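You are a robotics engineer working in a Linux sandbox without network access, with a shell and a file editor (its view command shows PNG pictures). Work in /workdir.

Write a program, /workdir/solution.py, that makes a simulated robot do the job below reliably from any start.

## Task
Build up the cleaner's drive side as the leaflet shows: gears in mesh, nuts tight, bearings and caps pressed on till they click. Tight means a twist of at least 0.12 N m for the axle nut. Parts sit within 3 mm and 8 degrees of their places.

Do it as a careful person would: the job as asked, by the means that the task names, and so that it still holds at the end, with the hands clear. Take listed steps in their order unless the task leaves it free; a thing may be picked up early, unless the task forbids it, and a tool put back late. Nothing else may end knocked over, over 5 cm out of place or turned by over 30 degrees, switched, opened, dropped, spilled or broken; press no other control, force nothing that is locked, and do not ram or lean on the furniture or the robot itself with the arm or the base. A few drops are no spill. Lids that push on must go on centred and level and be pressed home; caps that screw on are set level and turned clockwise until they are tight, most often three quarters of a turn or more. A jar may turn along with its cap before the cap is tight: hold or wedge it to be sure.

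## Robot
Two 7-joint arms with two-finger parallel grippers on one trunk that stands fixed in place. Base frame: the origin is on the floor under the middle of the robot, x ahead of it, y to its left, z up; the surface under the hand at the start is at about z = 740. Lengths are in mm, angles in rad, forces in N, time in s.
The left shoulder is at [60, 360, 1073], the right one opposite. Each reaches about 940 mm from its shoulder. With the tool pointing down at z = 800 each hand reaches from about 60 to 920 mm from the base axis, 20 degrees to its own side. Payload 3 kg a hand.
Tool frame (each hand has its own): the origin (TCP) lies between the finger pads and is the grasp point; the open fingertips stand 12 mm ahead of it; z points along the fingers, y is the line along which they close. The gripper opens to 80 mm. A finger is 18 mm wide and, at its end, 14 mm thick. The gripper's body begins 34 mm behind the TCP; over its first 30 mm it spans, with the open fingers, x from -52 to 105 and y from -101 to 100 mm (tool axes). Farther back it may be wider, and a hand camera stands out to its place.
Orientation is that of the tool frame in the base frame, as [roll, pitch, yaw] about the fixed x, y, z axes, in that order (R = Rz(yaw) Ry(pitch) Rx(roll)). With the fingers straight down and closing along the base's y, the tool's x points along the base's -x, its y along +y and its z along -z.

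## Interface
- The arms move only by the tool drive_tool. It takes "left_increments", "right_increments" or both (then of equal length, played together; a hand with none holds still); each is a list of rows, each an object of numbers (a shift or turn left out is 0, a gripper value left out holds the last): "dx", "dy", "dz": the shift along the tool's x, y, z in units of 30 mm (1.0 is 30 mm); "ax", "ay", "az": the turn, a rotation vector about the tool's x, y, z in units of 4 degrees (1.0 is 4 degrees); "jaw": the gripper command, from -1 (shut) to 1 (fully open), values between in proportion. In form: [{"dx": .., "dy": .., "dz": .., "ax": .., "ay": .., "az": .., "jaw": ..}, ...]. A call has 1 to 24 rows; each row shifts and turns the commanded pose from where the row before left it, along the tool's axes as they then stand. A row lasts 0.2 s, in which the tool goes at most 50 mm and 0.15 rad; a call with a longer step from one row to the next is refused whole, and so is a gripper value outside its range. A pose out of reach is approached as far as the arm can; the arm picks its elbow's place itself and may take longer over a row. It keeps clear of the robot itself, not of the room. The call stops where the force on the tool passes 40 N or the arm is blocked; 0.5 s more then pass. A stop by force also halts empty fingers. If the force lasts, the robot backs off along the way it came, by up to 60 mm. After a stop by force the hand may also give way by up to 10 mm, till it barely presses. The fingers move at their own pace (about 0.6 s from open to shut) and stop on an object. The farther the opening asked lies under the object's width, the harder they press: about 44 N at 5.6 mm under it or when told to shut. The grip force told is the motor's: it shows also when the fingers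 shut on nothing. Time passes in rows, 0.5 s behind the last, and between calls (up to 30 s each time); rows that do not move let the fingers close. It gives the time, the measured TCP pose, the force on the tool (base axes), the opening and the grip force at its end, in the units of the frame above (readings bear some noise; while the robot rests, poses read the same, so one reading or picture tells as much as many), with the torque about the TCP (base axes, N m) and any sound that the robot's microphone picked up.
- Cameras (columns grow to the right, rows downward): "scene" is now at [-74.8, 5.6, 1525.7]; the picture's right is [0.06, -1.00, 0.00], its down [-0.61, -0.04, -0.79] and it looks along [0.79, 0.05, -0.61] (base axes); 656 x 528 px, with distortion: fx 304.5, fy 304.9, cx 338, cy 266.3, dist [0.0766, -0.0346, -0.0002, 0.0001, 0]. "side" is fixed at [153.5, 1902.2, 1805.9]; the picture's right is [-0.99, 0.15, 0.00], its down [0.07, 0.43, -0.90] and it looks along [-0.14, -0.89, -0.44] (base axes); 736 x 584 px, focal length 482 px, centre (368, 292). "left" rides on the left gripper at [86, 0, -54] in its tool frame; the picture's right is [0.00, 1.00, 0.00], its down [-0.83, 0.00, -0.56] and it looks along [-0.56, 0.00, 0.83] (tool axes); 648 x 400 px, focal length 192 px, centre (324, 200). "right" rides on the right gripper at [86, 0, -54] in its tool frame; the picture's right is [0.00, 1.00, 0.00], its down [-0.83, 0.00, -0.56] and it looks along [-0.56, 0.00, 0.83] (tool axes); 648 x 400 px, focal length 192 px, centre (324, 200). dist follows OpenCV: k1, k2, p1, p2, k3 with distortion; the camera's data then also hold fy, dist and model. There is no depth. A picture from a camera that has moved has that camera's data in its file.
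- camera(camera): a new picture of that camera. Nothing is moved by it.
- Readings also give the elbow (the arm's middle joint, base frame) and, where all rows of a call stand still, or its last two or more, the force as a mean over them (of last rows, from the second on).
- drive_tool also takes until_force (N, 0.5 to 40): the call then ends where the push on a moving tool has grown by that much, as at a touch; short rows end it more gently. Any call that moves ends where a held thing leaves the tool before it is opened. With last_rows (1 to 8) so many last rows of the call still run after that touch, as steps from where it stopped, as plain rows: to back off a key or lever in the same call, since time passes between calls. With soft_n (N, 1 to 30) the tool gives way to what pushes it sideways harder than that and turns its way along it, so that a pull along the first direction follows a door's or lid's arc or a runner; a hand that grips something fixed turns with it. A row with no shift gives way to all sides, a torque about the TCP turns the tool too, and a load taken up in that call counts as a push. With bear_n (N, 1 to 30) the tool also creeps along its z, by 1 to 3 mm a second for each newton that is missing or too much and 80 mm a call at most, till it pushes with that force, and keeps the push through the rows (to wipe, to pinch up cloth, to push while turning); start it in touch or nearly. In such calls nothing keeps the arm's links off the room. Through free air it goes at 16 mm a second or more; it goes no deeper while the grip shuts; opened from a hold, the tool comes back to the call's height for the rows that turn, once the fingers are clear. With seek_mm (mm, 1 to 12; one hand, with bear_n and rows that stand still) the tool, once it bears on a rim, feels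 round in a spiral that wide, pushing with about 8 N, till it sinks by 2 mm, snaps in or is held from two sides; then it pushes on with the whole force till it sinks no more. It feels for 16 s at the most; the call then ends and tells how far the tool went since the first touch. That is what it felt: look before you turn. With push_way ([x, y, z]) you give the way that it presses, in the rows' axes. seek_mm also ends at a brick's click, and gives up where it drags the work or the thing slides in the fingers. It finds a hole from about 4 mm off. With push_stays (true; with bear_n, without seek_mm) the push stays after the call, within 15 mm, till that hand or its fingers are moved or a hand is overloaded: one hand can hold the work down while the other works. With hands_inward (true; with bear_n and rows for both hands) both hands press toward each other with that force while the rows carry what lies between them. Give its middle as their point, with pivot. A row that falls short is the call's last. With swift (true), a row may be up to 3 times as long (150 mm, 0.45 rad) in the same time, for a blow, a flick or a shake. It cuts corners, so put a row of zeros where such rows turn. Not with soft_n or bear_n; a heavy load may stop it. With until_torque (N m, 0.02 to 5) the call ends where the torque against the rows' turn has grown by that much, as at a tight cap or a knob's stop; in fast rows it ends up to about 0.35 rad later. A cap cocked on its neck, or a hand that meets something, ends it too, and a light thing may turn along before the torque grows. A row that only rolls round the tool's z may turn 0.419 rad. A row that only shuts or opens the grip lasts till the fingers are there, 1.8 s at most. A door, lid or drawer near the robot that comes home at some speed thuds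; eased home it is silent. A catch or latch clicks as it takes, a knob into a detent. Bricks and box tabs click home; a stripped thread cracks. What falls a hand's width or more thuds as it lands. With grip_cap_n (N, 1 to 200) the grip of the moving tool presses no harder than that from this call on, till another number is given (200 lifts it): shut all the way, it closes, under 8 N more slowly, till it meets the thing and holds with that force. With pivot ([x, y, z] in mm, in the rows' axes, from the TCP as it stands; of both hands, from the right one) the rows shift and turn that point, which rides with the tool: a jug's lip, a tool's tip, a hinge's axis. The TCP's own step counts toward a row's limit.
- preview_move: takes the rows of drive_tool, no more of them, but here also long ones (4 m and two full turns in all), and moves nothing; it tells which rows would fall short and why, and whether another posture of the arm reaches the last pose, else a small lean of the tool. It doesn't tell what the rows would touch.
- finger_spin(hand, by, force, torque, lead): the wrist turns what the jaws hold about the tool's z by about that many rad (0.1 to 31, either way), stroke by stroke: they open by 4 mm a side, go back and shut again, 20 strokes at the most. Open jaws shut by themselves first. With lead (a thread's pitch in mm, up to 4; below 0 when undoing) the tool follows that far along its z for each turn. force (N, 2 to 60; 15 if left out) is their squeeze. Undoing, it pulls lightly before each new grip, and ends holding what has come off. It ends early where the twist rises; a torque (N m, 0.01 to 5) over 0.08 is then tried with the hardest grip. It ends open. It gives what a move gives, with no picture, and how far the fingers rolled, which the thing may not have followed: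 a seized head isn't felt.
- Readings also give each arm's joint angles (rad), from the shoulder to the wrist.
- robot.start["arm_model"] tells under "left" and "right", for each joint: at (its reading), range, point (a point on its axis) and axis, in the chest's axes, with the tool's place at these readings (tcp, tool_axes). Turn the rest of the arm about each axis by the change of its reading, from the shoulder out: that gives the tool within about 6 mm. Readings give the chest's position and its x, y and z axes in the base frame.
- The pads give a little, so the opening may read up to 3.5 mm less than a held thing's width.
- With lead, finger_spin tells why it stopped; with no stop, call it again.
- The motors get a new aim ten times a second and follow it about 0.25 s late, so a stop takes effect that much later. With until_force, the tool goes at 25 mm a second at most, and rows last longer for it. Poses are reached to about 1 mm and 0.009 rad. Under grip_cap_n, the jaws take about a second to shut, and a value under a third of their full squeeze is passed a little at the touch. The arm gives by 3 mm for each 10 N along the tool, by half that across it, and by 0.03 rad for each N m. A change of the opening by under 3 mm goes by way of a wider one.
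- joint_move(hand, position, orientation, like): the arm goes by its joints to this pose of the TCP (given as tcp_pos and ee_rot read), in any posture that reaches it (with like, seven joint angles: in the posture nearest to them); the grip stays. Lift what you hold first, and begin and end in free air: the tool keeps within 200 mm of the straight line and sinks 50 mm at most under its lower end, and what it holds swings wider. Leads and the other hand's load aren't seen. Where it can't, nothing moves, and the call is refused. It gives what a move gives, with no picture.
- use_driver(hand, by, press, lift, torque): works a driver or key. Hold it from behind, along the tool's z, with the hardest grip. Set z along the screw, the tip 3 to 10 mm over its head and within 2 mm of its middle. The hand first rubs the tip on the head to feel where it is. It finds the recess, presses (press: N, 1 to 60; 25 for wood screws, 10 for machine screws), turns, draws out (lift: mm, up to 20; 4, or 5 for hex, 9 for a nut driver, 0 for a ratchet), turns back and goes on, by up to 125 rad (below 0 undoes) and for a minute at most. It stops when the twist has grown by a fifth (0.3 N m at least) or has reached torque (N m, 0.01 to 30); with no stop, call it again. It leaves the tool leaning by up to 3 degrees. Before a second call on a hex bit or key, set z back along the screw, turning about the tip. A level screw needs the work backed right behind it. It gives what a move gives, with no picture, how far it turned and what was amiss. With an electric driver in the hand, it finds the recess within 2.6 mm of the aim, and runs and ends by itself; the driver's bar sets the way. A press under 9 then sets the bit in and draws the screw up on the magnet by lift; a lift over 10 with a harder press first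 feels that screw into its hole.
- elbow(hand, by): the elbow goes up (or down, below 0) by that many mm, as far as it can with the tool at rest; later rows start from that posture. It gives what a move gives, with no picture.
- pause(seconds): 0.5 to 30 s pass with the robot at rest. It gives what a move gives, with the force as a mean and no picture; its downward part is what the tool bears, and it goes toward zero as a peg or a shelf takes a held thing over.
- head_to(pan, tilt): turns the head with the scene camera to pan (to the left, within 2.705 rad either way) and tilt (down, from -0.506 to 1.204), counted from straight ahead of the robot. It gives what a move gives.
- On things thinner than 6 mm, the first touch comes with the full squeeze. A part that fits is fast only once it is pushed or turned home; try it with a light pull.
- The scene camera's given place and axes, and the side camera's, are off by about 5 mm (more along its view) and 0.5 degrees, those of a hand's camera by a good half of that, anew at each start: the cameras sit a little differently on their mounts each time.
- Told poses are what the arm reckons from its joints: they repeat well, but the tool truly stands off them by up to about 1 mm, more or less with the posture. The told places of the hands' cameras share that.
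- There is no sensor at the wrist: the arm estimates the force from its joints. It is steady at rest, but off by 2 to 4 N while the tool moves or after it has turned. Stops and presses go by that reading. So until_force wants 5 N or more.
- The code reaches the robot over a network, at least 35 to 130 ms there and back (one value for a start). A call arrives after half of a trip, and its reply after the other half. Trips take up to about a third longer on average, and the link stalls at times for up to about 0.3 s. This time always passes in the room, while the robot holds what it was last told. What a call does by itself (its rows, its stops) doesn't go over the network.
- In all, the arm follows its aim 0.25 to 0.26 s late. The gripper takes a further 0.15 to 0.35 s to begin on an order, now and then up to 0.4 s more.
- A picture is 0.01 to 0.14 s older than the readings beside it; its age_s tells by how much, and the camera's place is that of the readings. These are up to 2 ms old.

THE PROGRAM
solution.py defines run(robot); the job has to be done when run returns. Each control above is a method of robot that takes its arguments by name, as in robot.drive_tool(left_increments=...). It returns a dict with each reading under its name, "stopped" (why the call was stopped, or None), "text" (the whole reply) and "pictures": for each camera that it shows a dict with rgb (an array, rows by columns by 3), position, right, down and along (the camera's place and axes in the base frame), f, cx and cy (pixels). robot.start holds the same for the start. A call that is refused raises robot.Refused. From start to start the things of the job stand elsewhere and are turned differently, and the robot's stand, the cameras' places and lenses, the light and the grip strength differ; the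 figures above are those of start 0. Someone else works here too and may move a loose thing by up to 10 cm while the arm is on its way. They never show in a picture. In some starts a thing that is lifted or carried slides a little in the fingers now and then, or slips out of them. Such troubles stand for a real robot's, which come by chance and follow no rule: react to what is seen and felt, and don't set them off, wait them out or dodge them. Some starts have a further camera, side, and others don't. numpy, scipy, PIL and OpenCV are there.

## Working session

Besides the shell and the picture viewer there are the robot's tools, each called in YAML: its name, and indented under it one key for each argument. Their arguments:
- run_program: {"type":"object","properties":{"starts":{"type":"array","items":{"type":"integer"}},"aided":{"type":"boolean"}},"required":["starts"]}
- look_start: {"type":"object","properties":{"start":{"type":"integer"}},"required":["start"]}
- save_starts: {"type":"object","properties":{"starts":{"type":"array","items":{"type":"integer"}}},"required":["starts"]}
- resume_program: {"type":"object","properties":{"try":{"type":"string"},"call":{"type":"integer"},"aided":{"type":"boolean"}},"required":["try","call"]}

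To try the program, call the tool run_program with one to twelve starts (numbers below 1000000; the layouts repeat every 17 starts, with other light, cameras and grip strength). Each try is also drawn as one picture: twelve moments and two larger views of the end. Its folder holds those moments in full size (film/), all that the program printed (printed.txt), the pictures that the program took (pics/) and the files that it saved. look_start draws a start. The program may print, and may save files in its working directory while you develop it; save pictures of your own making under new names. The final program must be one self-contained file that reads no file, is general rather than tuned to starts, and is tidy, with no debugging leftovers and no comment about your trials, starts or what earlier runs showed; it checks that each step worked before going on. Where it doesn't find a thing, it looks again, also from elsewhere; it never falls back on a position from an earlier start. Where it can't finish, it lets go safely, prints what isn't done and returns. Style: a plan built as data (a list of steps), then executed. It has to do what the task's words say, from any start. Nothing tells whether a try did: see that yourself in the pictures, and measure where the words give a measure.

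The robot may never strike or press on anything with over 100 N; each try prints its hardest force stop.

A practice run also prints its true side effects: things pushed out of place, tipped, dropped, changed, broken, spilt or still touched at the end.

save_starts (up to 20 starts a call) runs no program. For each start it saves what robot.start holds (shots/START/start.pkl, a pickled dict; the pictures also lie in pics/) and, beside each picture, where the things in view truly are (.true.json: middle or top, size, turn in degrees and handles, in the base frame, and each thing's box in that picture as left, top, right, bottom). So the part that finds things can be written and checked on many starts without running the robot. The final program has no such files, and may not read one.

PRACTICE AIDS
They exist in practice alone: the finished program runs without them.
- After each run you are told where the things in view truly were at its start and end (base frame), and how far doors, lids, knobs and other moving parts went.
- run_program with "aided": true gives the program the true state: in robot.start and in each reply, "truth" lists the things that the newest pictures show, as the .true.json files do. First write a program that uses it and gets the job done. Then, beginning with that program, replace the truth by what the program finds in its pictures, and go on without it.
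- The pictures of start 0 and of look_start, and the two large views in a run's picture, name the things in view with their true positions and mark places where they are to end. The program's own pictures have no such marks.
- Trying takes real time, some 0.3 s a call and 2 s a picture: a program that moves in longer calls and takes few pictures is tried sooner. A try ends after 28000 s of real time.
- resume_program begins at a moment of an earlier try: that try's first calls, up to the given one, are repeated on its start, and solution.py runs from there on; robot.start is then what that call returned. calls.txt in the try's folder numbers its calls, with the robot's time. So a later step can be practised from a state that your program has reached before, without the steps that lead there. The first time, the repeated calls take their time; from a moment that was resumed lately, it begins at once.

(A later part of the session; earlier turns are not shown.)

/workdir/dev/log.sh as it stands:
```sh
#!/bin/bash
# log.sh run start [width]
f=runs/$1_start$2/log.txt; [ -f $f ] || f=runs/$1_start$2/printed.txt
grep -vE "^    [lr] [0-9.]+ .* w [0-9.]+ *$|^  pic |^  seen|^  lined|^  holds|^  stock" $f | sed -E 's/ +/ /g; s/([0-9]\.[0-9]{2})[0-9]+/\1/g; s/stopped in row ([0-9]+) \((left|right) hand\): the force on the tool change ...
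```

run_program:
  starts: [7,6,5,13,0,11]

```text
start 7: the program ran to its end; ended at 1185 s after 489 calls; force stops 0; side effects: none; picture: runs/019_start7/film.png
truly, at the start (base frame, mm): cleaner side frame middle [802.0, -29.0, 776.0], turned -92.0 degrees; white pinion middle [611.0, -172.0, 746.0], turned 107.0 degrees; large idler gear middle [615.0, -434.0, 746.0], turned 17.0 degrees; small idler gear middle [681.0, -94.0, 746.0], turned 128.0 degrees; axle spacer middle [568.0, 151.0, 744.0], turned -128.0 degrees; drive wheel middle [816.0, 272.0, 761.0], turned 71.0 degrees; bumper roller middle [625.0, 119.0, 749.0], turned -97.0 degrees; axle spacer middle [809.0, -241.0, 744.0], turned 138.0 degrees; drive wheel middle [713.0, -342.0, 761.0], turned 88.0 degrees; bumper roller middle [811.0, -436.0, 749.0], turned 130.0 degrees; gear cover middle [589.0, -9.0, 751.0], turned 157.0 degrees; sealed bearing middle [703.0, 80.0, 744.0], turned 170.0 degrees; axle nut middle [673.0, 358.0, 747.0], turned -90.0 degrees; sealed bearing middle [696.0, -228.0, 744.0], turned -31.0 degrees; axle nut middle [814.0, -314.0, 747.0], turned 131.0 degrees; push cap middle [623.0, -244.0, 746.0], turned -101.0 degrees
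truly, at the end (base frame, mm): cleaner side frame middle [720.0, 69.0, 776.0], turned -83.0 degrees; white pinion middle [721.0, 64.0, 765.0], turned 95.0 degrees; large idler gear middle [716.0, 104.0, 765.0], turned -89.0 degrees; small idler gear middle [725.0, 29.0, 765.0], turned 17.0 degrees; drive wheel middle [710.0, 159.0, 780.0], turned 77.0 degrees; bumper roller middle [702.0, 231.0, 763.0], turned 179.0 degrees; drive wheel middle [731.0, -21.0, 780.0], turned 51.0 degrees; bumper roller middle [739.0, -93.0, 763.0], turned 168.0 degrees; gear cover middle [721.0, 64.0, 787.0], turned 96.0 degrees; sealed bearing middle [710.0, 159.0, 800.0], turned 165.0 degrees; axle nut middle [710.0, 159.0, 812.0], turned 55.0 degrees; sealed bearing middle [731.0, -21.0, 800.0], turned -75.0 degrees; axle nut middle [731.0, -21.0, 812.0], turned -67.0 degrees; push cap middle [679.0, 59.0, 792.0], turned 77.0 degrees; push cap middle [702.0, 231.0, 780.0], turned -121.0 degrees; push cap middle [739.0, -93.0, 780.0], turned -117.0 degrees
The drive side is built up.

start 6: the program ran to its end; ended at 1161 s after 474 calls; force stops 0; side effects: none; picture: runs/019_start6/film.png
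truly, at the start (base frame, mm): cleaner side frame middle [770.0, 15.0, 776.0], turned -90.0 degrees; white pinion middle [793.0, 257.0, 746.0], turned -134.0 degrees; large idler gear middle [623.0, -96.0, 746.0], turned 41.0 degrees; small idler gear middle [705.0, 298.0, 746.0], turned -144.0 degrees; axle spacer middle [835.0, 311.0, 744.0], turned -7.0 degrees; drive wheel middle [656.0, 474.0, 761.0], turned 92.0 degrees; bumper roller middle [613.0, 208.0, 749.0], turned -101.0 degrees; axle spacer middle [811.0, -241.0, 744.0], turned -76.0 degrees; drive wheel middle [927.0, -347.0, 761.0], turned -61.0 degrees; bumper roller middle [653.0, -197.0, 749.0], turned -143.0 degrees; gear cover middle [598.0, 22.0, 751.0], turned -8.0 degrees; sealed bearing middle [860.0, 165.0, 744.0], turned 82.0 degrees; axle nut middle [866.0, 256.0, 747.0], turned 74.0 degrees; sealed bearing middle [758.0, -232.0, 744.0], turned 84.0 degrees; axle nut middle [806.0, -360.0, 747.0], turned 80.0 degrees; push cap middle [593.0, -179.0, 746.0], turned 81.0 degrees
truly, at the end (base frame, mm): cleaner side frame middle [729.0, 76.0, 776.0], turned -89.0 degrees; large idler gear middle [729.0, 112.0, 765.0], turned 8.0 degrees; small idler gear middle [730.0, 36.0, 765.0], turned -123.0 degrees; drive wheel middle [728.0, 167.0, 780.0], turned 94.0 degrees; bumper roller middle [727.0, 239.0, 763.0], turned 169.0 degrees; drive wheel middle [731.0, -14.0, 780.0], turned -44.0 degrees; bumper roller middle [732.0, -87.0, 763.0], turned -53.0 degrees; gear cover middle [729.0, 72.0, 787.0], turned -90.0 degrees; sealed bearing middle [728.0, 167.0, 800.0], turned 102.0 degrees; axle nut middle [728.0, 167.0, 812.0], turned -103.0 degrees; sealed bearing middle [731.0, -14.0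, 800.0], turned 42.0 degrees; axle nut middle [731.0, -14.0, 812.0], turned -134.0 degrees; push cap middle [772.0, 72.0, 791.0], turned 32.0 degrees; push cap middle [727.0, 239.0, 779.0], turned -167.0 degrees; push cap middle [732.0, -87.0, 779.0], turned -119.0 degrees; push cap middle [649.0, 137.0, 746.0], turned 157.0 degrees
Not done: cap at (5, -42)

start 5: the program ran to its end; ended at 1317 s after 757 calls; force stops 1, the hardest at 40 N; side effects: none; picture: runs/019_start5/film.png
truly, at the start (base frame, mm): cleaner side frame middle [856.0, 12.0, 776.0], turned 86.0 degrees; white pinion middle [703.0, -266.0, 746.0], turned -111.0 degrees; large idler gear middle [723.0, -172.0, 746.0], turned 113.0 degrees; small idler gear middle [578.0, 139.0, 746.0], turned -177.0 degrees; axle spacer middle [606.0, 233.0, 744.0], turned -172.0 degrees; drive wheel middle [800.0, 413.0, 761.0], turned 76.0 degrees; bumper roller middle [593.0, 362.0, 749.0], turned 159.0 degrees; axle spacer middle [729.0, -403.0, 744.0], turned 156.0 degrees; drive wheel middle [844.0, -418.0, 761.0], turned -128.0 degrees; bumper roller middle [797.0, -287.0, 749.0], turned 61.0 degrees; gear cover middle [625.0, -21.0, 751.0], turned -69.0 degrees; sealed bearing middle [727.0, -40.0, 744.0], turned 73.0 degrees; axle nut middle [642.0, 162.0, 747.0], turned 171.0 degrees; sealed bearing middle [640.0, -538.0, 744.0], turned 166.0 degrees; axle nut middle [682.0, -350.0, 747.0], turned -63.0 degrees; push cap middle [749.0, -515.0, 746.0], turned 131.0 degrees
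truly, at the end (base frame, mm): cleaner side frame middle [746.0, 151.0, 776.0], turned 85.0 degrees; white pinion middle [746.0, 156.0, 765.0], turned 145.0 degrees; large idler gear middle [743.0, 116.0, 765.0], turned -157.0 degrees; small idler gear middle [749.0, 191.0, 765.0], turned 119.0 degrees; drive wheel middle [754.0, 241.0, 780.0], turned 84.0 degrees; bumper roller middle [593.0, 362.0, 749.0], turned 159.0 degrees; axle spacer middle [738.0, 61.0, 755.0], turned 161.0 degrees; drive wheel middle [640.0, -200.0, 761.0], turned -113.0 degrees; bumper roller middle [797.0, -287.0, 749.0], turned 61.0 degrees; gear cover middle [625.0, -21.0, 751.0], turned -69.0 degrees; sealed bearing middle [689.0, -89.0, 744.0], turned 74.0 degrees; axle nut middle [642.0, 162.0, 747.0], turned 171.0 degrees; sealed bearing middle [640.0, -538.0, 744.0], turned 166.0 degrees; axle nut middle [682.0, -350.0, 747.0], turned -63.0 degrees; push cap middle [749.0, -515.0, 746.0], turned 131.0 degrees; push cap middle [586.0, 64.0, 746.0], turned 149.0 degrees
Not done: wheel at (-90.9, 0); bearing at (90.9, 0); bearing at (-90.9, 0); nut at (90.9, 0); nut at (-90.9, 0

start 13: the program ran to its end; ended at 1168 s after 468 calls; force stops 1, the hardest at 40 N; side effects: none; picture: runs/019_start13/film.png
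truly, at the start (base frame, mm): cleaner side frame middle [770.0, 15.0, 776.0], turned -90.0 degrees; white pinion middle [879.0, -81.0, 746.0], turned -67.0 degrees; large idler gear middle [609.0, -65.0, 746.0], turned -113.0 degrees; small idler gear middle [645.0, 212.0, 746.0], turned -131.0 degrees; axle spacer middle [581.0, 56.0, 744.0], turned -45.0 degrees; drive wheel middle [955.0, 360.0, 761.0], turned -97.0 degrees; bumper roller middle [604.0, 133.0, 749.0], turned 45.0 degrees; axle spacer middle [615.0, -169.0, 744.0], turned -102.0 degrees; drive wheel middle [793.0, -417.0, 761.0], turned -156.0 degrees; bumper roller middle [726.0, -240.0, 749.0], turned 109.0 degrees; gear cover middle [786.0, 375.0, 751.0], turned -121.0 degrees; sealed bearing middle [755.0, 273.0, 744.0], turned 113.0 degrees; axle nut middle [627.0, 27.0, 747.0], turned 103.0 degrees; sealed bearing middle [602.0, -233.0, 744.0], turned 43.0 degrees; axle nut middle [784.0, -264.0, 747.0], turned -111.0 degrees; push cap middle [670.0, -150.0, 746.0], turned -162.0 degrees
truly, at the end (base frame, mm): cleaner side frame middle [719.0, 53.0, 776.0], turned -91.0 degrees; large idler gear middle [719.0, 89.0, 765.0], turned -63.0 degrees; small idler gear middle [718.0, 13.0, 765.0], turned -79.0 degrees; drive wheel middle [720.0, 144.0, 780.0], turned -109.0 degrees; bumper roller middle [722.0, 216.0, 763.0], turned -46.0 degrees; drive wheel middle [717.0, -37.0, 780.0], turned -124.0 degrees; bumper roller middle [715.0, -110.0, 763.0], turned -162.0 degrees; gear cover middle [719.0, 48.0, 787.0], turned -91.0 degrees; sealed bearing middle [720.0, 144.0, 800.0], turned 110.0 degrees; axle nut middle [721.0, 144.0, 812.0], turned -112.0 degrees; sealed bearing middle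 [717.0, -37.0, 800.0], turned 25.0 degrees; axle nut middle [717.0, -37.0, 812.0], turned 33.0 degrees; push cap middle [715.0, -109.0, 780.0], turned -123.0 degrees; push cap middle [722.0, 216.0, 779.0], turned 165.0 degrees; push cap middle [677.0, 49.0, 791.0], turned -3.0 degrees; push cap middle [761.0, 47.0, 791.0], turned -152.0 degrees
truly, parts that move: white spares box lid flap turns from 90 (shut) to 0 (open) degrees: 0 at the start, 0 to 0 on the way, 0 at the end
The drive side is built up.

start 0: the program ran to its end; ended at 1826 s after 681 calls; force stops 1, the hardest at 40 N; side effects: none; picture: runs/019_start0/film.png
truly, at the start (base frame, mm): cleaner side frame middle [783.0, -103.0, 776.0], turned -86.0 degrees; white pinion middle [656.0, 209.0, 746.0], turned 34.0 degrees; large idler gear middle [906.0, -167.0, 746.0], turned 166.0 degrees; small idler gear middle [606.0, 78.0, 746.0], turned 138.0 degrees; axle spacer middle [755.0, 249.0, 744.0], turned 56.0 degrees; drive wheel middle [840.0, 237.0, 761.0], turned 171.0 degrees; bumper roller middle [590.0, 327.0, 749.0], turned -174.0 degrees; axle spacer middle [553.0, -456.0, 744.0], turned 157.0 degrees; drive wheel middle [696.0, -366.0, 761.0], turned 174.0 degrees; bumper roller middle [633.0, -246.0, 749.0], turned -82.0 degrees; gear cover middle [615.0, -130.0, 751.0], turned -100.0 degrees; sealed bearing middle [847.0, 125.0, 744.0], turned 174.0 degrees; axle nut middle [673.0, 49.0, 747.0], turned 160.0 degrees; sealed bearing middle [568.0, -322.0, 744.0], turned -123.0 degrees; axle nut middle [561.0, -223.0, 747.0], turned -12.0 degrees; push cap middle [775.0, -375.0, 746.0], turned 86.0 degrees
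truly, at the end (base frame, mm): cleaner side frame middle [752.0, -137.0, 776.0], turned -91.0 degrees; white pinion middle [752.0, -142.0, 765.0], turned -93.0 degrees; large idler gear middle [752.0, -101.0, 765.0], turned 153.0 degrees; small idler gear middle [751.0, -177.0, 765.0], turned 172.0 degrees; drive wheel middle [753.0, -46.0, 780.0], turned 118.0 degrees; bumper roller middle [754.0, 26.0, 763.0], turned 95.0 degrees; drive wheel middle [751.0, -227.0, 780.0], turned 175.0 degrees; bumper roller middle [749.0, -300.0, 763.0], turned -43.0 degrees; gear cover middle [751.0, -141.0, 787.0], turned -91.0 degrees; sealed bearing middle [753.0, -46.0, 800.0], turned 164.0 degrees; axle nut middle [753.0, -46.0, 812.0], turned -91.0 degrees; axle nut middle [751.0, -228.0, 812.0], turned 107.0 degrees; push cap middle [777.0, -140.0, 790.0], turned 65.0 degrees; push cap middle [750.0, -299.0, 780.0], turned -149.0 degrees; push cap middle [755.0, 26.0, 779.0], turned 128.0 degrees; white spares box right lid wing middle [628.0, 619.0, 741.0], turned to 0.0 degrees (shut 90.0, open 0.0)
truly, parts that move: white spares box right lid wing turns from 90 (shut) to 0 (open) degrees: 0 at the start, 0 to 0 on the way, 0 at the end
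Not done: cap at (5, -42)

start 11: the program ran to its end; ended at 1129 s after 453 calls; force stops 0; side effects: none; picture: runs/019_start11/film.png
truly, at the start (base frame, mm): cleaner side frame middle [735.0, -28.0, 776.0], turned 174.0 degrees; white pinion middle [931.0, 216.0, 746.0], turned 54.0 degrees; large idler gear middle [661.0, -190.0, 746.0], turned -73.0 degrees; small idler gear middle [811.0, 259.0, 746.0], turned 122.0 degrees; axle spacer middle [816.0, 327.0, 744.0], turned 44.0 degrees; drive wheel middle [646.0, 513.0, 761.0], turned -4.0 degrees; bumper roller middle [639.0, 299.0, 749.0], turned 32.0 degrees; axle spacer middle [814.0, -161.0, 744.0], turned 98.0 degrees; drive wheel middle [818.0, -238.0, 761.0], turned 180.0 degrees; bumper roller middle [644.0, -273.0, 749.0], turned -51.0 degrees; gear cover middle [676.0, 155.0, 751.0], turned 107.0 degrees; sealed bearing middle [734.0, 264.0, 744.0], turned -145.0 degrees; axle nut middle [811.0, 119.0, 747.0], turned 107.0 degrees; sealed bearing middle [726.0, -221.0, 744.0], turned -108.0 degrees; axle nut middle [558.0, -325.0, 747.0], turned -7.0 degrees; push cap middle [709.0, -334.0, 746.0], turned 51.0 degrees
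truly, at the end (base frame, mm): cleaner side frame middle [677.0, 6.0, 776.0], turned 131.0 degrees; white pinion middle [673.0, 10.0, 765.0], turned -49.0 degrees; large idler gear middle [700.0, -21.0, 765.0], turned 68.0 degrees; small idler gear middle [650.0, 36.0, 765.0], turned 164.0 degrees; drive wheel middle [617.0, 74.0, 780.0], turned -3.0 degrees; bumper roller middle [570.0, 129.0, 763.0], turned -18.0 degrees; drive wheel middle [736.0, -63.0, 780.0], turned -169.0 degrees; bumper roller middle [783.0, -118.0, 763.0], turned 80.0 degrees; gear cover middle [674.0, 10.0, 787.0], turned 131.0 degrees; sealed bearing middle [617.0, 74.0, 800.0], turned -145.0 degrees; axle nut middle [617.0, 75.0, 812.0], turned -109.0 degrees; sealed bearing middle [736.0, -63.0, 800.0], turned -156.0 degrees; axle nut middle [736.0, -63.0, 812.0], turned 107.0 degrees; push cap middle [642.0, -18.0, 792.0], turned 143.0 degrees; push cap middle [705.0, 37.0, 792.0], turned 74.0 degrees; push cap middle [783.0, -117.0, 780.0], turned -30.0 degrees
truly, parts that move: white spares box lid flap turns from 90 (shut) to 0 (open) degrees: 0 at the start, 0 to 0 on the way, 0 at the end; white spares box right lid wing turns from 90 (shut) to 0 (open) degrees: 0 at the start, 0 to 0 on the way, 0 at the end
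The drive side is built up.
```

```bash
cd /workdir; cp -r src /tmp/src_019; for s in 7 6 5 13 0 11; do echo "--- $s"; grep -E "trying again|^==" runs/019_start$s/log.txt | grep -v "feed" | grep -B1 "trying again" | grep -v '^--' | cut -c1-80 | sed 's/: trying again//' | awk '{printf "%s; ", $0} END {print ""}' | cut -c1-1500; echo "unwinds: $(grep -c "'like'" runs/019_start$s/log.txt) seeks: $(grep -c seek_mm runs/019_start$s/log.txt) OOR: $(grep -c 'out of reach' runs/019_start$s/log.txt)"; done
```

```text
--- 7
== 22 do nut at (90.9, 0) t 524.6; the nut slipped from the fingers; == 27 do roller at (163, 0) t 937.1; the left hand was held up on its way; 
unwinds: 4 seeks: 1 OOR: 5
--- 6
== 26 do roller at (163, 0) t 931.9; the left hand was held up on its way; == 39 do cap at (5, -42) t 1148.3; there is no room to take the cap; == 40 do cap at (5, -42) t 1151.0; there is no room to take the cap; == 41 do cap at (5, -42) t 1151.0; there is no room to take the cap; == 42 do cap at (5, -42) t 1151.0; there is no room to take the cap; == 43 do cap at (5, -42) t 1151.0; there is no room to take the cap; == 44 do cap at (5, -42) t 1151.0; there is no room to take the cap; == 45 do cap at (5, -42) t 1151.0; there is no room to take the cap; == 46 do cap at (5, -42) t 1151.0; there is no room to take the cap; 
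unwinds: 5 seeks: 3 OOR: 3
--- 5
== 12 do large gear at (-35.45, 0) t 437.1; the fingers did not get hold of the large gear; == 13 do large gear at (-35.45, 0) t 480.5; the large gear is not where it was; == 18 do wheel at (-90.9, 0) t 533.9; the wheel could not be brought within reach; == 19 do wheel at (-90.9, 0) t 638.4; the wheel could not be brought within reach; == 20 do wheel at (-90.9, 0) t 734.2; the wheel could not be brought within reach; == 21 do wheel at (-90.9, 0) t 831.1; the wheel could not be brought within reach; == 22 do wheel at (-90.9, 0) t 927.0; the wheel could not be brought within reach; == 23 do wheel at (-90.9, 0) t 1024.7; the wheel could not be brought within reach; == 24 do wheel at (-90.9, 0) t 1121.2; the wheel could not be brought within reach; == 25 do wheel at (-90.9, 0) t 1216.8; the wheel could not be brought within reach; 
unwinds: 1 seeks: 0 OOR: 0
--- 13
== 18 do bearing at (90.9, 0) t 477.5; the fingers did not get hold of the bearing; == 19 do bearing at (90.9, 0) t 494.2; the bearing is not where it was; == 28 do roller at (163, 0) t 922.1; the left hand was held up on its way; 
unwinds: 4 seeks: 1 OOR: 3
--- 0
== 3 fetch_far_parts t 184.8; the wheel slipped from the fingers; == 4 fetch_far_parts t 271.6; the bearing slipped from the fingers; == 24 do nut at (90.9, 0) t 679.7; the nut does not go onto its place; == 40 do cap at (5, 42) t 1272.7; a move was refused (32 is not a number from 1 to 30); == 42 do cap at (5, 42) t 1315.9; the cap does not go onto its place; == 44 do cap at (5, 42) t 1434.3; the cap does not go onto its place; == 46 do cap at (5, 42) t 1550.3; a move was refused (32 is not a number from 1 to 30); == 48 do cap at (5, 42) t 1644.9; the cap is not where it was; == 49 do cap at (5, 42) t 1648.5; no cap is to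 be seen; == 50 do cap at (5, 42) t 1696.5; no cap is to be seen; == 51 do cap at (5, 42) t 1752.0; no cap is to be seen; 
unwinds: 5 seeks: 22 OOR: 0
--- 11
== 24 do nut at (-90.9, 0) t 713.8; the left hand was held up on its way; 
unwinds: 5 seeks: 1 OOR: 3
```

View /workdir/runs/019_start7/film.png

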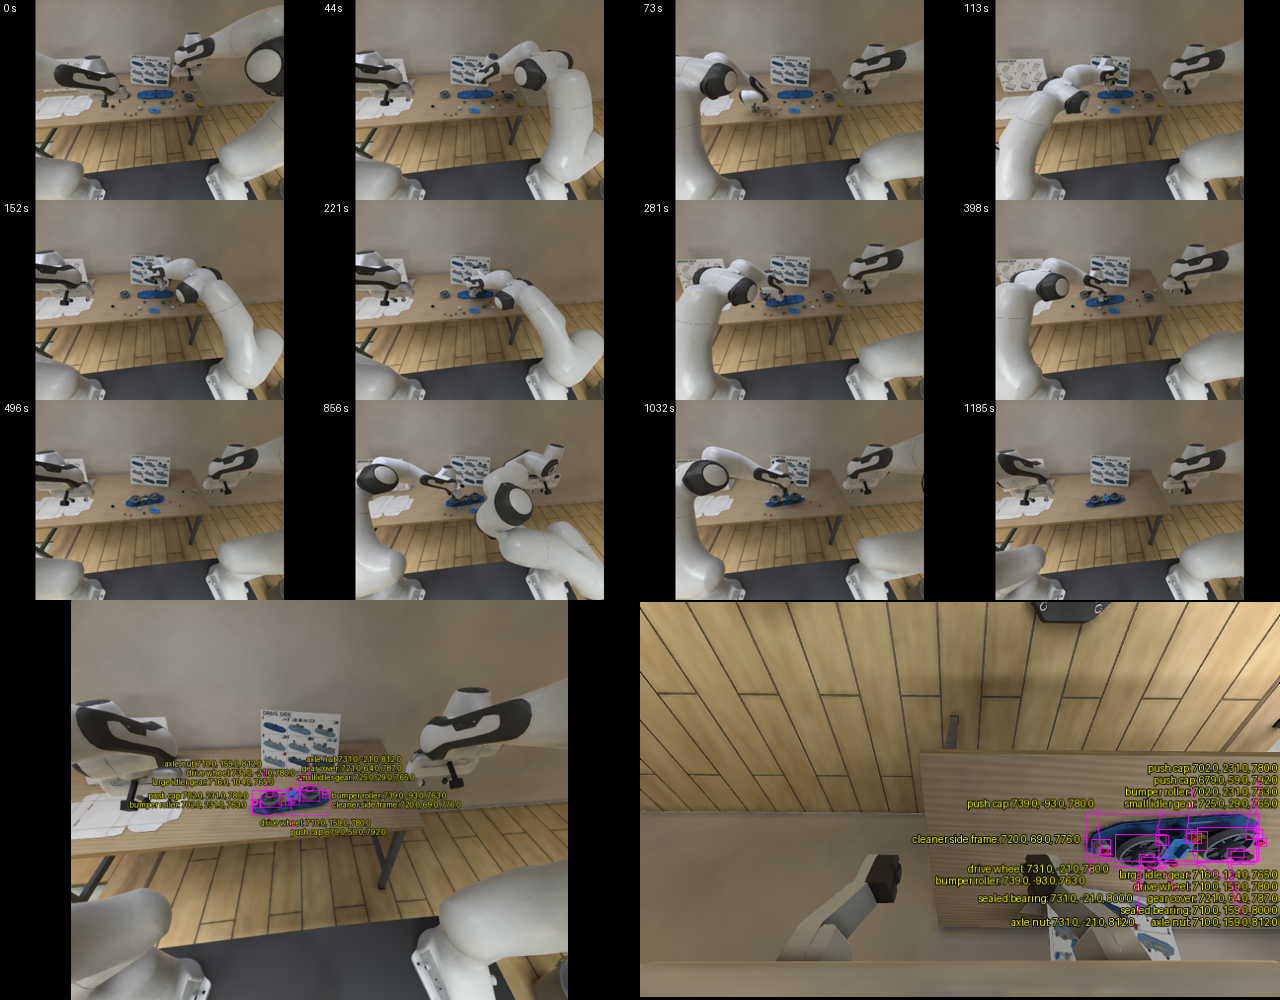

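```bash
cd /workdir
echo "--- caps/press"; for s in 7 6 13 11; do dev/log.sh 019 $s 200 | sed -n '/do roller at (163/,$p' | grep -E "^==.* do |left |proud|pressed|heard|seated|seek" | sed -E "s/^== [0-9]+ do /\n/; s/ t [0-9.]+//; s/^ [lr] [0-9.]+ \[[^]]*\] \[[^]]*\] f \[[^]]*\] w [0-9.]+//; s/\{'until_force': /{/" | awk 'NF{printf "%s|", $0} !NF{print ""}' | cut -c1-330; done
```

```text
--- caps/press

roller at (163, 0)| left OOR: row 12 (row 12: joint 7 at its end ; short by 17.0 mm and 0.14 rad)| left OOR: row 1 (row 1: joint 2, 7 at its end ; short by 16.0 mm and 0.12 rad)|the left hand was held up on its way: trying again|
roller at (163, 0)| left 1.29| seated [-0.25 -0.14 1.42] 0.83|
roller at (-163, 0)| pick roller left [625.43 118.91] 0.0 cost 0.25| left 17.99| {'bear_n': 10, 'seek_mm': 3} the left tool went since the first touch: [-0.8, 0.2, -17.2] | stopped in row 3 (left hand): it sank| left 0.59| seated [-0.07 0.24 0.99] 0.86|
cover at (5, 0)| pick cover left [589.3 -9.18] 67.3 cost 56.26| left 0.20| seated [ 0.48 -0.01 0.18] 0.61|
cap at (163, 0)| left -0.20| {7} heard: snap | TOUCH8| proud 1.44| seated [ 0.14 -0.01 1.44] 0.6|
cap at (-163, 0)| pick cap left [575.13 242.02] 0.0 cost 1.59e-14| left -0.90| {7} heard: snap | TOUCH7| proud 2.25| seated [0.15 0.08 1.02] 0.72|
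cap at (5, 42)| pick cap left [557.8 191.29] 0.0 cost 6.35e-11| left -0.19| {7} heard: snap | TOUCH7| proud 1.75| seated [-0.01 -0.08 0.28] 0.56|
cap at (5, -42)| left 1.89| {7} heard: snap | TOUCH8| proud 0.94| seated [-0.03 -0.18 -0.34] 0.64|

roller at (163, 0)| left OOR: row 14 (row 14: joint 2, 7 at its end ; short by 8.0 mm and 0.07 rad)| left OOR: row 1 (row 1: joint 2, 7 at its end ; short by 16.0 mm and 0.12 rad)| left OOR: row 1 (row 1: joint 2, 7 at its end ; short by 16.0 mm and 0.12 rad)|the left hand was held up on its way: trying again|
roller at (163, 0)| left 18.60| {'bear_n': 10, 'seek_mm': 3} the right tool went since the first touch: [-0.9, 0.3, -17.4] | stopped in row 3 (right hand): it sank an| left 0.70| seated [ 0.18 -0.17 0.69] 0.84|
roller at (-163, 0)| pick roller left [613.12 207.79] -0.0 cost 1.05e-10| left 1.10| seated [-0.09 0.15 1.19] 0.78|
cover at (5, 0)| pick cover left [598.92 21.11] 82.4 cost 56.25| left -0.00| seated [ 0.29 -0.26 0.26] 0.72|
cap at (163, 0)| left 2.80| proud 0.99| {'bear_n': 20} heard: snap| pressed -0.30| seated [ 0.38 -0.09 0.2 ] 0.6|
cap at (-163, 0)| pick cap left [652.7 260.33] -0.0 cost 2.03| pick cap left [650.32 260.64] 0.0 cost 1.00| left -0.29| proud 2.29| {'bear_n': 20} heard: snap| pressed 1.09| seated [ 0.02 -0. -0.18] 0.76|
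cap at (5, 42)| pick cap left [ 594.37 -179.8 ] -0.0 cost 5.76e-11| left 0.19| proud 1.99| {'bear_n': 20} heard: snap| pressed 0.49| seated [-0.03 0.09 -0.65] 0.64|
cap at (5, -42)|
cap at (5, -42)|
cap at (5, -42)|
cap at (5, -42)|
cap at (5, -42)|
cap at (5, -42)|
cap at (5, -42)|
cap at (5, -42)|

roller at (163, 0)| left OOR: row 16 (row 16: joint 7 at its end ; short by 5.0 mm and 0.03 rad)| left OOR: row 1 (row 1: joint 2, 7 at its end ; short by 11.0 mm and 0.10 rad)| left OOR: row 1 (row 1: joint 2, 7 at its end ; short by 15.0 mm and 0.12 rad)|the left hand was held up on its way: trying again|
roller at (163, 0)| left 18.30| {'bear_n': 10, 'seek_mm': 3} the right tool went since the first touch: [-0.4, 0.8, -17.3] | stopped in row 3 (right hand): it san| left 0.80| seated [ 0.56 -0.33 0.81] 0.81|
roller at (-163, 0)| pick roller left [603.62 133.08] -0.0 cost 4.35e-11| left 0.99| seated [-0.18 0.18 1.43] 0.78|
cover at (5, 0)| pick cover left [785.49 374.71] 149.2 cost 0.04| left -0.09| seated [-0.25 0.52 0.41] 0.66|
cap at (163, 0)| left 0.49| {7} heard: snap | TOUCH8| proud 1.75| seated [ 0.55 -0.17 1.9 ] 0.6|
cap at (-163, 0)| pick cap left [697.6 500.51] -0.0 cost 2.06e-12| left 2.60| {7} heard: snap | TOUCH8| proud 0.95| seated [ 0.03 0.03 -0.73] 0.68|
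cap at (5, 42)| pick cap left [650.55 290.2 ] -0.0 cost 6.68e-11| left 0.00| proud 1.05| {'bear_n': 20} heard: snap| pressed -0.14| seated [-0.01 0.03 -0.82] 0.52|
cap at (5, -42)| left 0.29| {7} heard: snap | TOUCH8| proud 0.35| seated [-0.04 -0.12 -0.39] 0.68|

roller at (163, 0)| pick roller left [639.46 299.52] 0.0 cost 6.42e-11| left 0.80| seated [-0.15 0.39 1.88] 0.84|
roller at (-163, 0)| left 18.50| {'bear_n': 10, 'seek_mm': 3} the right tool went since the first touch: [0.6, -0.1, -17.6] | stopped in row 3 (right hand): it sank | left 0.90| seated [-0.53 -0.65 0.95] 0.84|
cover at (5, 0)| pick cover left [729.45 169.8 ] 17.1 cost 0.00| left -0.20| seated [-0.08 -0.03 1.19] 0.67|
cap at (163, 0)| pick cap left [563.35 312.73] -0.0 cost 5.00e-11| left 0.09| {7} heard: snap | TOUCH6| proud 1.90| seated [-0.06 -0.05 2. ] 0.8|
cap at (-163, 0)| left 2.79| {7} heard: snap | TOUCH7| proud 1.50| seated [0.12 0.04 1.01] 0.68|
cap at (5, 42)| left 3.00| {7} heard: snap | TOUCH7| proud 1.00| seated [ 0.04 -0.01 1.34] 0.52|
cap at (5, -42)| pick cap left [703.23 386.1 ] 0.0 cost 3.03e-11| left 2.80| {7} heard: snap | TOUCH7| proud 1.70| seated [-0.07 0.17 0.51] 0.64|
```

```bash
cd /workdir && grep -B6 -A6 "nut slipped" runs/019_start7/log.txt | sed -E 's/ +/ /g' | cut -c1-300; echo; grep -h "finger\|'lead'" runs/019_start{7,6,13,0,11}/log.txt | grep lead | sed -E "s/ +/ /g; s/\{'hand.*1.25\}//; s/ f \[[^]]*\]//; s/stopped: .*//; s/the twist at the wrist rose to the torque asked for/TIGHT/" | cut -c1-200
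```

```text
 r 537.6 [ 815.3 -315.5 14.85] [-70. 0.] q [ 0.2 1.1 -0.2 1.1 0.2 0.9 1.2] f [0.4, 1.0, 1.3] w 37.4 {'until_force': 10} 
 r 538.8 [ 815.3 -315.5 14.85] [-70. 0.] q [ 0.2 1.1 -0.2 1.1 0.2 0.9 1.2] f [0.5, 0.9, 1.2] w 26.8 
 gripped [-0.47 -1.02 14.85] 26.8
 r 539.7 [ 815.8 -316. 32.85] [-70. 0.] q [ 0.2 1.1 -0.2 1.2 0.2 0.9 1.2] f [-0.4, 1.0, -0.1] w 26.8 
 station nut at (90.9, 0) 1.0963497081223292 [732.09 -19.4 824.8 -1.29 0. ]
 r 542.9 [747.5 -73.5 162.55] [-74. 0.] q [ 0.5 0.8 -0.2 1.3 0.1 1. 1.6] f [0.6, 0.2, 0.3] w 0.0 heard: thud | stopped in row 13 (right hand): the held thing left the tool; the commanded pose is now the measured one
the nut slipped from the fingers: trying again
 r 547.3 [ 481.4 -431.2 279.75] [0. 0.] q [ 0.2 -0.3 -0.3 2.5 -0.1 0.9 -0.1] f [-1.3, -1.8, 2.0] w 0.0 
 l 552.7 [553.5 403. 197.85] [-160.8 -22.1] q [ 0.2 -0. -0.3 2.6 -0.5 0.2 -2.5] f [-0.1, 2.0, 3.0] w 79.9 
 l 554.4 [560.4 399.9 190.35] [-175.4 -24.1] q [ 0.2 0. -0.3 2.6 0. 0.1 -3.2] f [-1.4, 1.8, 3.4] w 79.9 
 pic 60 survey_views<recover
 l 557.5 [790.1 399.5 189.55] [-176.9 -24.1] q [ 0.1 0.6 -0.2 1.8 0.2 0.4 -3.3] f [-0.7, 1.9, 4.2] w 79.9 
 pic 61 survey_views<recover

 r 678.2 [731.1 -22.9 84.05] [175.7 0. ] q [ 0.7 1. -0.3 1.3 0.3 1. 2. ] w 41.8  fingers rolled: 20.42 | strokes: 7
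 r 752.5 [731.3 -22.9 81.15] [264.7 -0.7] q [ 0.4 0.9 0. 1.3 -0. 0.9 0.4] w 41.2  fingers rolled: 14.608 | strokes: 7 | 
 l 855.7 [711.4 158.8 82.35] [-3.4 0. ] q [-0.3 0.9 0.7 1.6 -0.7 0.9 -3.4] w 42.5  fingers rolled: 19.722 | strokes: 7
 l 928.5 [710.3 159.3 79.65] [125.9 0.1] q [-0.2 0.8 0.6 1.7 -0.6 0.8 -2.8] w 43.2  fingers rolled: 15.237 | strokes: 7 | 
 r 652.6 [731.6 -15.1 83.9] [-60.5 0. ] q [ 0.6 1. -0.2 1.2 0.2 1. 1.8] w 41.1  fingers rolled: 16.057 | strokes: 6
 r 717.2 [731.4 -15.5 80.6] [-81.5 -0.4] q [ 0.6 1. -0.2 1.2 0.2 0.9 1.8] w 41.1  fingers rolled: 15.708 | strokes: 6
 r 752.9 [731.4 -15.1 80.2] [-82.5 -0.6] q [ 0.3 1. 0.3 1.2 -0.3 1. -0.8] w 41.1  fingers rolled: 3.229 | strokes: 4 | 
 l 849.3 [730.6 166.9 81.4] [0. 0.] q [-0.3 0.9 0.7 1.6 -0.7 0.9 -3.4] w 41.1  fingers rolled: 19.722 | strokes: 7
 l 923.8 [728.7 166.9 76.4] [128.3 0. ] q [-0.2 0.9 0.5 1.6 -0.5 0.8 -2.5] w 41.5  fingers rolled: 15.359 | strokes: 7 | 
 r 644.2 [718.8 -37.1 83.75] [-31.4 0. ] q [ 0.6 0.9 -0.2 1.4 0.3 0.9 1.9] w 42.2  fingers rolled: 16.755 | strokes: 6
 r 707.2 [717.9 -38. 81.25] [-91.4 -0.6] q [ 0.6 0.9 -0.2 1.4 0.3 0.9 1.9] w 41.2  fingers rolled: 15.708 | strokes: 6
 r 740.3 [718. -37.8 81.15] [-91.9 -1. ] q [ 0.5 0.9 -0. 1.4 0. 0.9 0.7] w 40.9  fingers rolled: 2.374 | strokes: 4 | 
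 l 835.9 [721.9 143.9 83.95] [-1.5 0. ] q [-0.2 0.9 0.7 1.6 -0.7 0.9 -3.4] w 41.2  fingers rolled: 19.722 | strokes: 7
 l 913.8 [721. 144.5 81.15] [127.6 -0. ] q [-0.1 0.8 0.5 1.6 -0.5 0.8 -2.2] w 40.9  fingers rolled: 14.87 | strokes: 8 | 
 r 836.0 [ 746.2 -228.3 83.25] [8.4 0. ] q [ 0.5 0.8 -0.3 1.6 0.3 0.8 2. ] w 42.2  fingers rolled: 17.802 | strokes: 7
 r 900.9 [ 746.5 -227.9 80.25] [-112.9 -0.4] q [ 0.5 0.8 -0.4 1.6 0.3 0.8 2. ] w 42.8  fingers rolled: 15.708 | strokes: 6
 r 935.2 [ 746.8 -228.3 80.25] [-114.2 0.4] q [ 0.1 0.8 0.1 1.6 -0.1 0.8 -0.1] w 41.9  fingers rolled: 1.518 | strokes: 4 | 
 r 1022.9 [750.7 -46.7 83.85] [-51.7 0. ] q [ 0.6 1. -0.2 1.2 0.2 1. 1.8] w 41.5  fingers rolled: 16.232 | strokes: 6
 r 1087.7 [750.2 -46.2 80.95] [-83.1 -0.4] q [ 0.6 1. -0.2 1.2 0.2 1. 1.8] w 41.2  fingers rolled: 15.708 | strokes: 6
 r 1123.4 [749.9 -46.7 80.45] [-85.1 -1. ] q [ 0.2 1. 0.3 1.2 -0.3 1. -1. ] w 41.2  fingers rolled: 3.229 | strokes: 4 | 
 l 632.8 [619.6 74. 83.3] [50.5 0. ] q [-0.2 0.8 0.8 1.9 -0.8 0.8 -3.4] w 42.2  fingers rolled: 20.944 | strokes: 7
 l 705.5 [618.1 73.7 82.5] [110. -0.7] q [ 0. 0.7 0.5 1.9 -0.5 0.7 -1.7] w 42.0  fingers rolled: 14.347 | strokes: 7 | 
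 r 816.3 [737.2 -62.5 84.6] [-29.7 0. ] q [ 0.7 0.9 -0.3 1.3 0.3 0.9 2. ] w 41.0  fingers rolled: 16.93 | strokes: 6
 r 879.8 [737.3 -62.6 81.6] [-100.2 -0. ] q [ 0.6 0.9 -0.3 1.3 0.3 0.9 1.9] w 41.0  fingers rolled: 15.533 | strokes: 6
 r 907.3 [736.9 -62.2 81.4] [-90.6 0.3] q [ 0.5 0.9 -0.1 1.3 0.1 0.9 1. ] w 41.2  fingers rolled: 2.723 | strokes: 3 | 
```

```bash
cd /workdir && f(){ sed -E 's/ +/ /g; s/ q \[[^]]*\]//; s/([0-9]\.[0-9]{2})[0-9]+/\1/g' | cut -c1-${1:-230}; }; for s in 5 13 0; do echo "--- $s"; grep -n "40 N\|passed\|overload" runs/019_start$s/log.txt | f 420; done; echo; sed -n '/== 12 do/,/== 14/p' runs/019_start5/log.txt | grep -v "^  pic" | f | head -40
```

```text
--- 5
31: l 69.9 [631. 300.2 12.5] [-0. 0.] f [1.1, 0.0, 0.5] w 2.2 {'until_force': 7} stopped in row 13 (left hand): the force on the tool passed its limit at 40 N (the readings are from after the stop); the commanded pose is now the measured one
--- 13
31: l 68.8 [660.6 360.3 12.5] [-0. 0.] f [1.2, 0.4, -0.7] w 0.0 {'until_force': 7} stopped in row 13 (left hand): the force on the tool passed its limit at 40 N (the readings are from after the stop); the commanded pose is now the measured one
--- 0
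207: r 369.9 [ 754.8 -214.2 37.75] [183.9 0. ] f [-0.6, -0.1, -0.2] w 17.1 {'bear_n': 10, 'seek_mm': 3} the right tool went since the first touch: [-0.8, -0.2, -39.3] | stopped in row 3 (right hand): the force on the tool passed its limit at 40 N (the readings are from after the stop); the commanded pose is now the measured one

== 12 do large gear at (-35.45, 0) t 437.1
 l 441.9 [480.9 429.5 281.2] [0. 0.] f [1.8, -2.7, 2.3] w 59.8 
 r 446.1 [ 777.9 -171.8 102.3] [0. 0.] f [-0.6, 0.5, -1.5] w 39.8 
 seen [('large gear', 723.0, -171.0, 0.96), ('bearing', 690.0, -88.0, 0.73), ('roller', 796.0, -286.0, 0.56)]
 pinned large gear [ 722.97 -170.92] [-0.03 0.08] 0.82
 pattern 20 5.1 0.19
 r 449.2 [ 722.6 -172.4 29.7] [-4.9 0. ] f [-0.5, 1.2, -0.5] w 64.9 
 r 450.6 [ 722.7 -172.5 14. ] [-4.9 0. ] f [0.2, 0.2, -0.7] w 64.9 {'until_force': 10} 
 r 452.3 [ 722.7 -172.3 14.1] [-4.9 0. ] f [0.2, 0.6, -1.2] w 52.8 
 gripped [-0.12 1.4 14.1 ] 52.8
 r 453.3 [ 723. -172.2 30.1] [-4.9 0. ] f [-0.4, 0.5, -1.5] w 52.8 
 r 457.5 [589. 209.6 23.8] [-4.9 0. ] f [1.1, -0.4, -1.0] w 52.8 
 r 459.3 [590.7 210. 14.3] [-4.9 0. ] f [0.8, 0.8, 2.5] w 52.8 {'until_force': 7} 
 r 460.5 [590.3 209.4 12.8] [-4.9 0. ] f [0.6, 0.8, 0.5] w 59.8 
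 r 461.6 [590. 209.2 30.6] [-4.9 0. ] f [-0.7, 1.1, 0.5] w 59.8 
 r 467.1 [ 479.1 -429.4 280.7] [0. 0.] f [-0.3, 0.7, 0.2] w 59.8 
 r 467.9 [ 478.8 -429.1 280.9] [0. 0.] f [-0.4, 0.7, 0.2] w 59.8 
 l 471.5 [646.1 206.9 101.9] [-3.8 0. ] f [2.4, -0.8, 3.9] w 59.8 
 seen [('large gear', 590.0, 212.0, 0.96), ('nut', 641.0, 163.0, 0.73)]
 pinned large gear [589.8 211.16] [-0.12 -0.68] 0.67
 pattern 20 5.6 0.12
 l 474.5 [588.9 211.3 31.1] [-3.4 0. ] f [2.5, -2.1, 3.0] w 64.9 
 l 475.9 [589.9 210.7 14.1] [-3.4 0. ] f [-0.2, -1.0, -1.1] w 64.9 {'until_force': 10} 
 l 477.3 [589.8 210.9 13.9] [-3.4 0. ] f [-0.1, -1.2, -1.0] w 0.0 
the fingers did not get hold of the large gear: trying again
 l 478.5 [589.8 210.9 13.9] [-3.4 0. ] f [0.0, -1.2, -0.8] w 7.9 
 l 480.5 [590.2 211.2 99.2] [-3.4 0. ] f [0.1, -0.6, -0.1] w 7.9 
== 13 do large gear at (-35.45, 0) t 480.5
 l 482.5 [644.6 208.1 102.1] [-3.4 0. ] f [-0.3, -0.1, -1.9] w 7.9 
 seen [('large gear', 630.0, 269.0, 0.94), ('nut', 642.0, 163.0, 0.74)]
the large gear is not where it was: trying again
== 14 do large gear at (-35.45, 0) t 482.5
```

```bash
cd /workdir && f(){ sed -E 's/ +/ /g; s/ q \[[^]]*\]//; s/([0-9]\.[0-9]{2})[0-9]+/\1/g' | cut -c1-${1:-230}; }; sed -n '/== 18 do/,/== 19/p' runs/019_start5/log.txt | grep -E "pick|gripped|until_force': 7" | f 130 | head -9; echo; sed -n '/== 39 do/,/== 40/p' runs/019_start6/log.txt | f; echo; sed -n '/== 18 do/,/== 20/p' runs/019_start13/log.txt | grep -v "^  pic" | f 200 | head -24
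```

```text
 pick wheel right [ 844.28 -417.54] -1.5 cost 20.79
 gripped [ 0.04 1.03 46.7 ] 38.1
 r 556.2 [ 639.7 -200.2 46.7] [-91.5 0. ] f [-1.2, -0.1, 1.1] w 38.1 {'until_force': 7} 
 pick wheel right [ 639.19 -199.87] 17.9 cost 0.47
 gripped [ 0.32 0.97 47.4 ] 38.1
 r 571.7 [ 639.4 -200.7 47.3] [-82.1 0. ] f [0.1, -0.1, 0.5] w 38.1 {'until_force': 7} 
 pick wheel right [ 640.21 -200.39] 18.2 cost 0.03
 gripped [-0.37 0.71 46.7 ] 38.1
 r 587.5 [ 638.8 -199.2 47. ] [-81.8 0. ] f [0.7, 1.5, 2.2] w 38.1 {'until_force': 7} 

== 39 do cap at (5, -42) t 1148.3
there is no room to take the cap: trying again
 l 1149.8 [773.1 71.9 82.3] [-168.7 -0.1] f [0.0, -0.2, -2.6] w 67.3 
 l 1151.0 [772.7 71.7 100.4] [-168.7 -0.1] f [0.3, 0.6, -2.0] w 67.3 
== 40 do cap at (5, -42) t 1151.0

== 18 do bearing at (90.9, 0) t 477.5
 l 481.7 [479.7 430.7 278.75] [0. 0.] f [0.3, -1.8, 2.4] w 59.8 
 r 485.4 [ 657.2 -222.8 97.65] [10. 0.] f [-0.2, -0.3, -0.1] w 60.1 
 seen [('cap', 585.0, -277.0, 0.96), ('bearing', 604.0, -234.0, 0.85), ('cap', 671.0, -152.0, 0.82)]
 pinned bearing [ 604.24 -233.64] [0.24 0.36] 1.0
 r 488.2 [ 603.8 -233.1 26.55] [10. 0.] f [-1.9, 0.2, 0.4] w 36.3 
 r 489.4 [ 604.4 -232.7 14.15] [10. 0.] f [1.0, -0.7, -0.5] w 36.3 {'until_force': 10} 
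 r 490.7 [ 604.6 -232.6 14.35] [10. 0.] f [0.7, -0.1, -1.1] w 0.0 
the fingers did not get hold of the bearing: trying again
 r 492.2 [ 604.7 -232.7 14.35] [10. 0.] f [0.7, 0.0, -1.1] w 8.1 
 r 494.2 [ 604.6 -233.2 99.95] [10. 0.] f [0.5, 0.2, -1.3] w 8.1 
== 19 do bearing at (90.9, 0) t 494.2
 r 496.2 [ 658.4 -223.9 97.35] [10. 0.] f [1.6, -0.1, -1.1] w 8.1 
 seen [('cap', 584.0, -277.0, 0.95), ('cap', 671.0, -152.0, 0.82), ('bearing', 665.0, -297.0, 0.74)]
the bearing is not where it was: trying again
 r 498.1 [ 658.4 -224. 97.45] [10. 0.] f [1.6, -0.1, -1.0] w 14.9 
 r 499.1 [ 658.1 -223.7 100.05] [10. 0.] f [1.1, 0.4, -1.2] w 14.9 
== 20 do bearing at (90.9, 0) t 499.1
```

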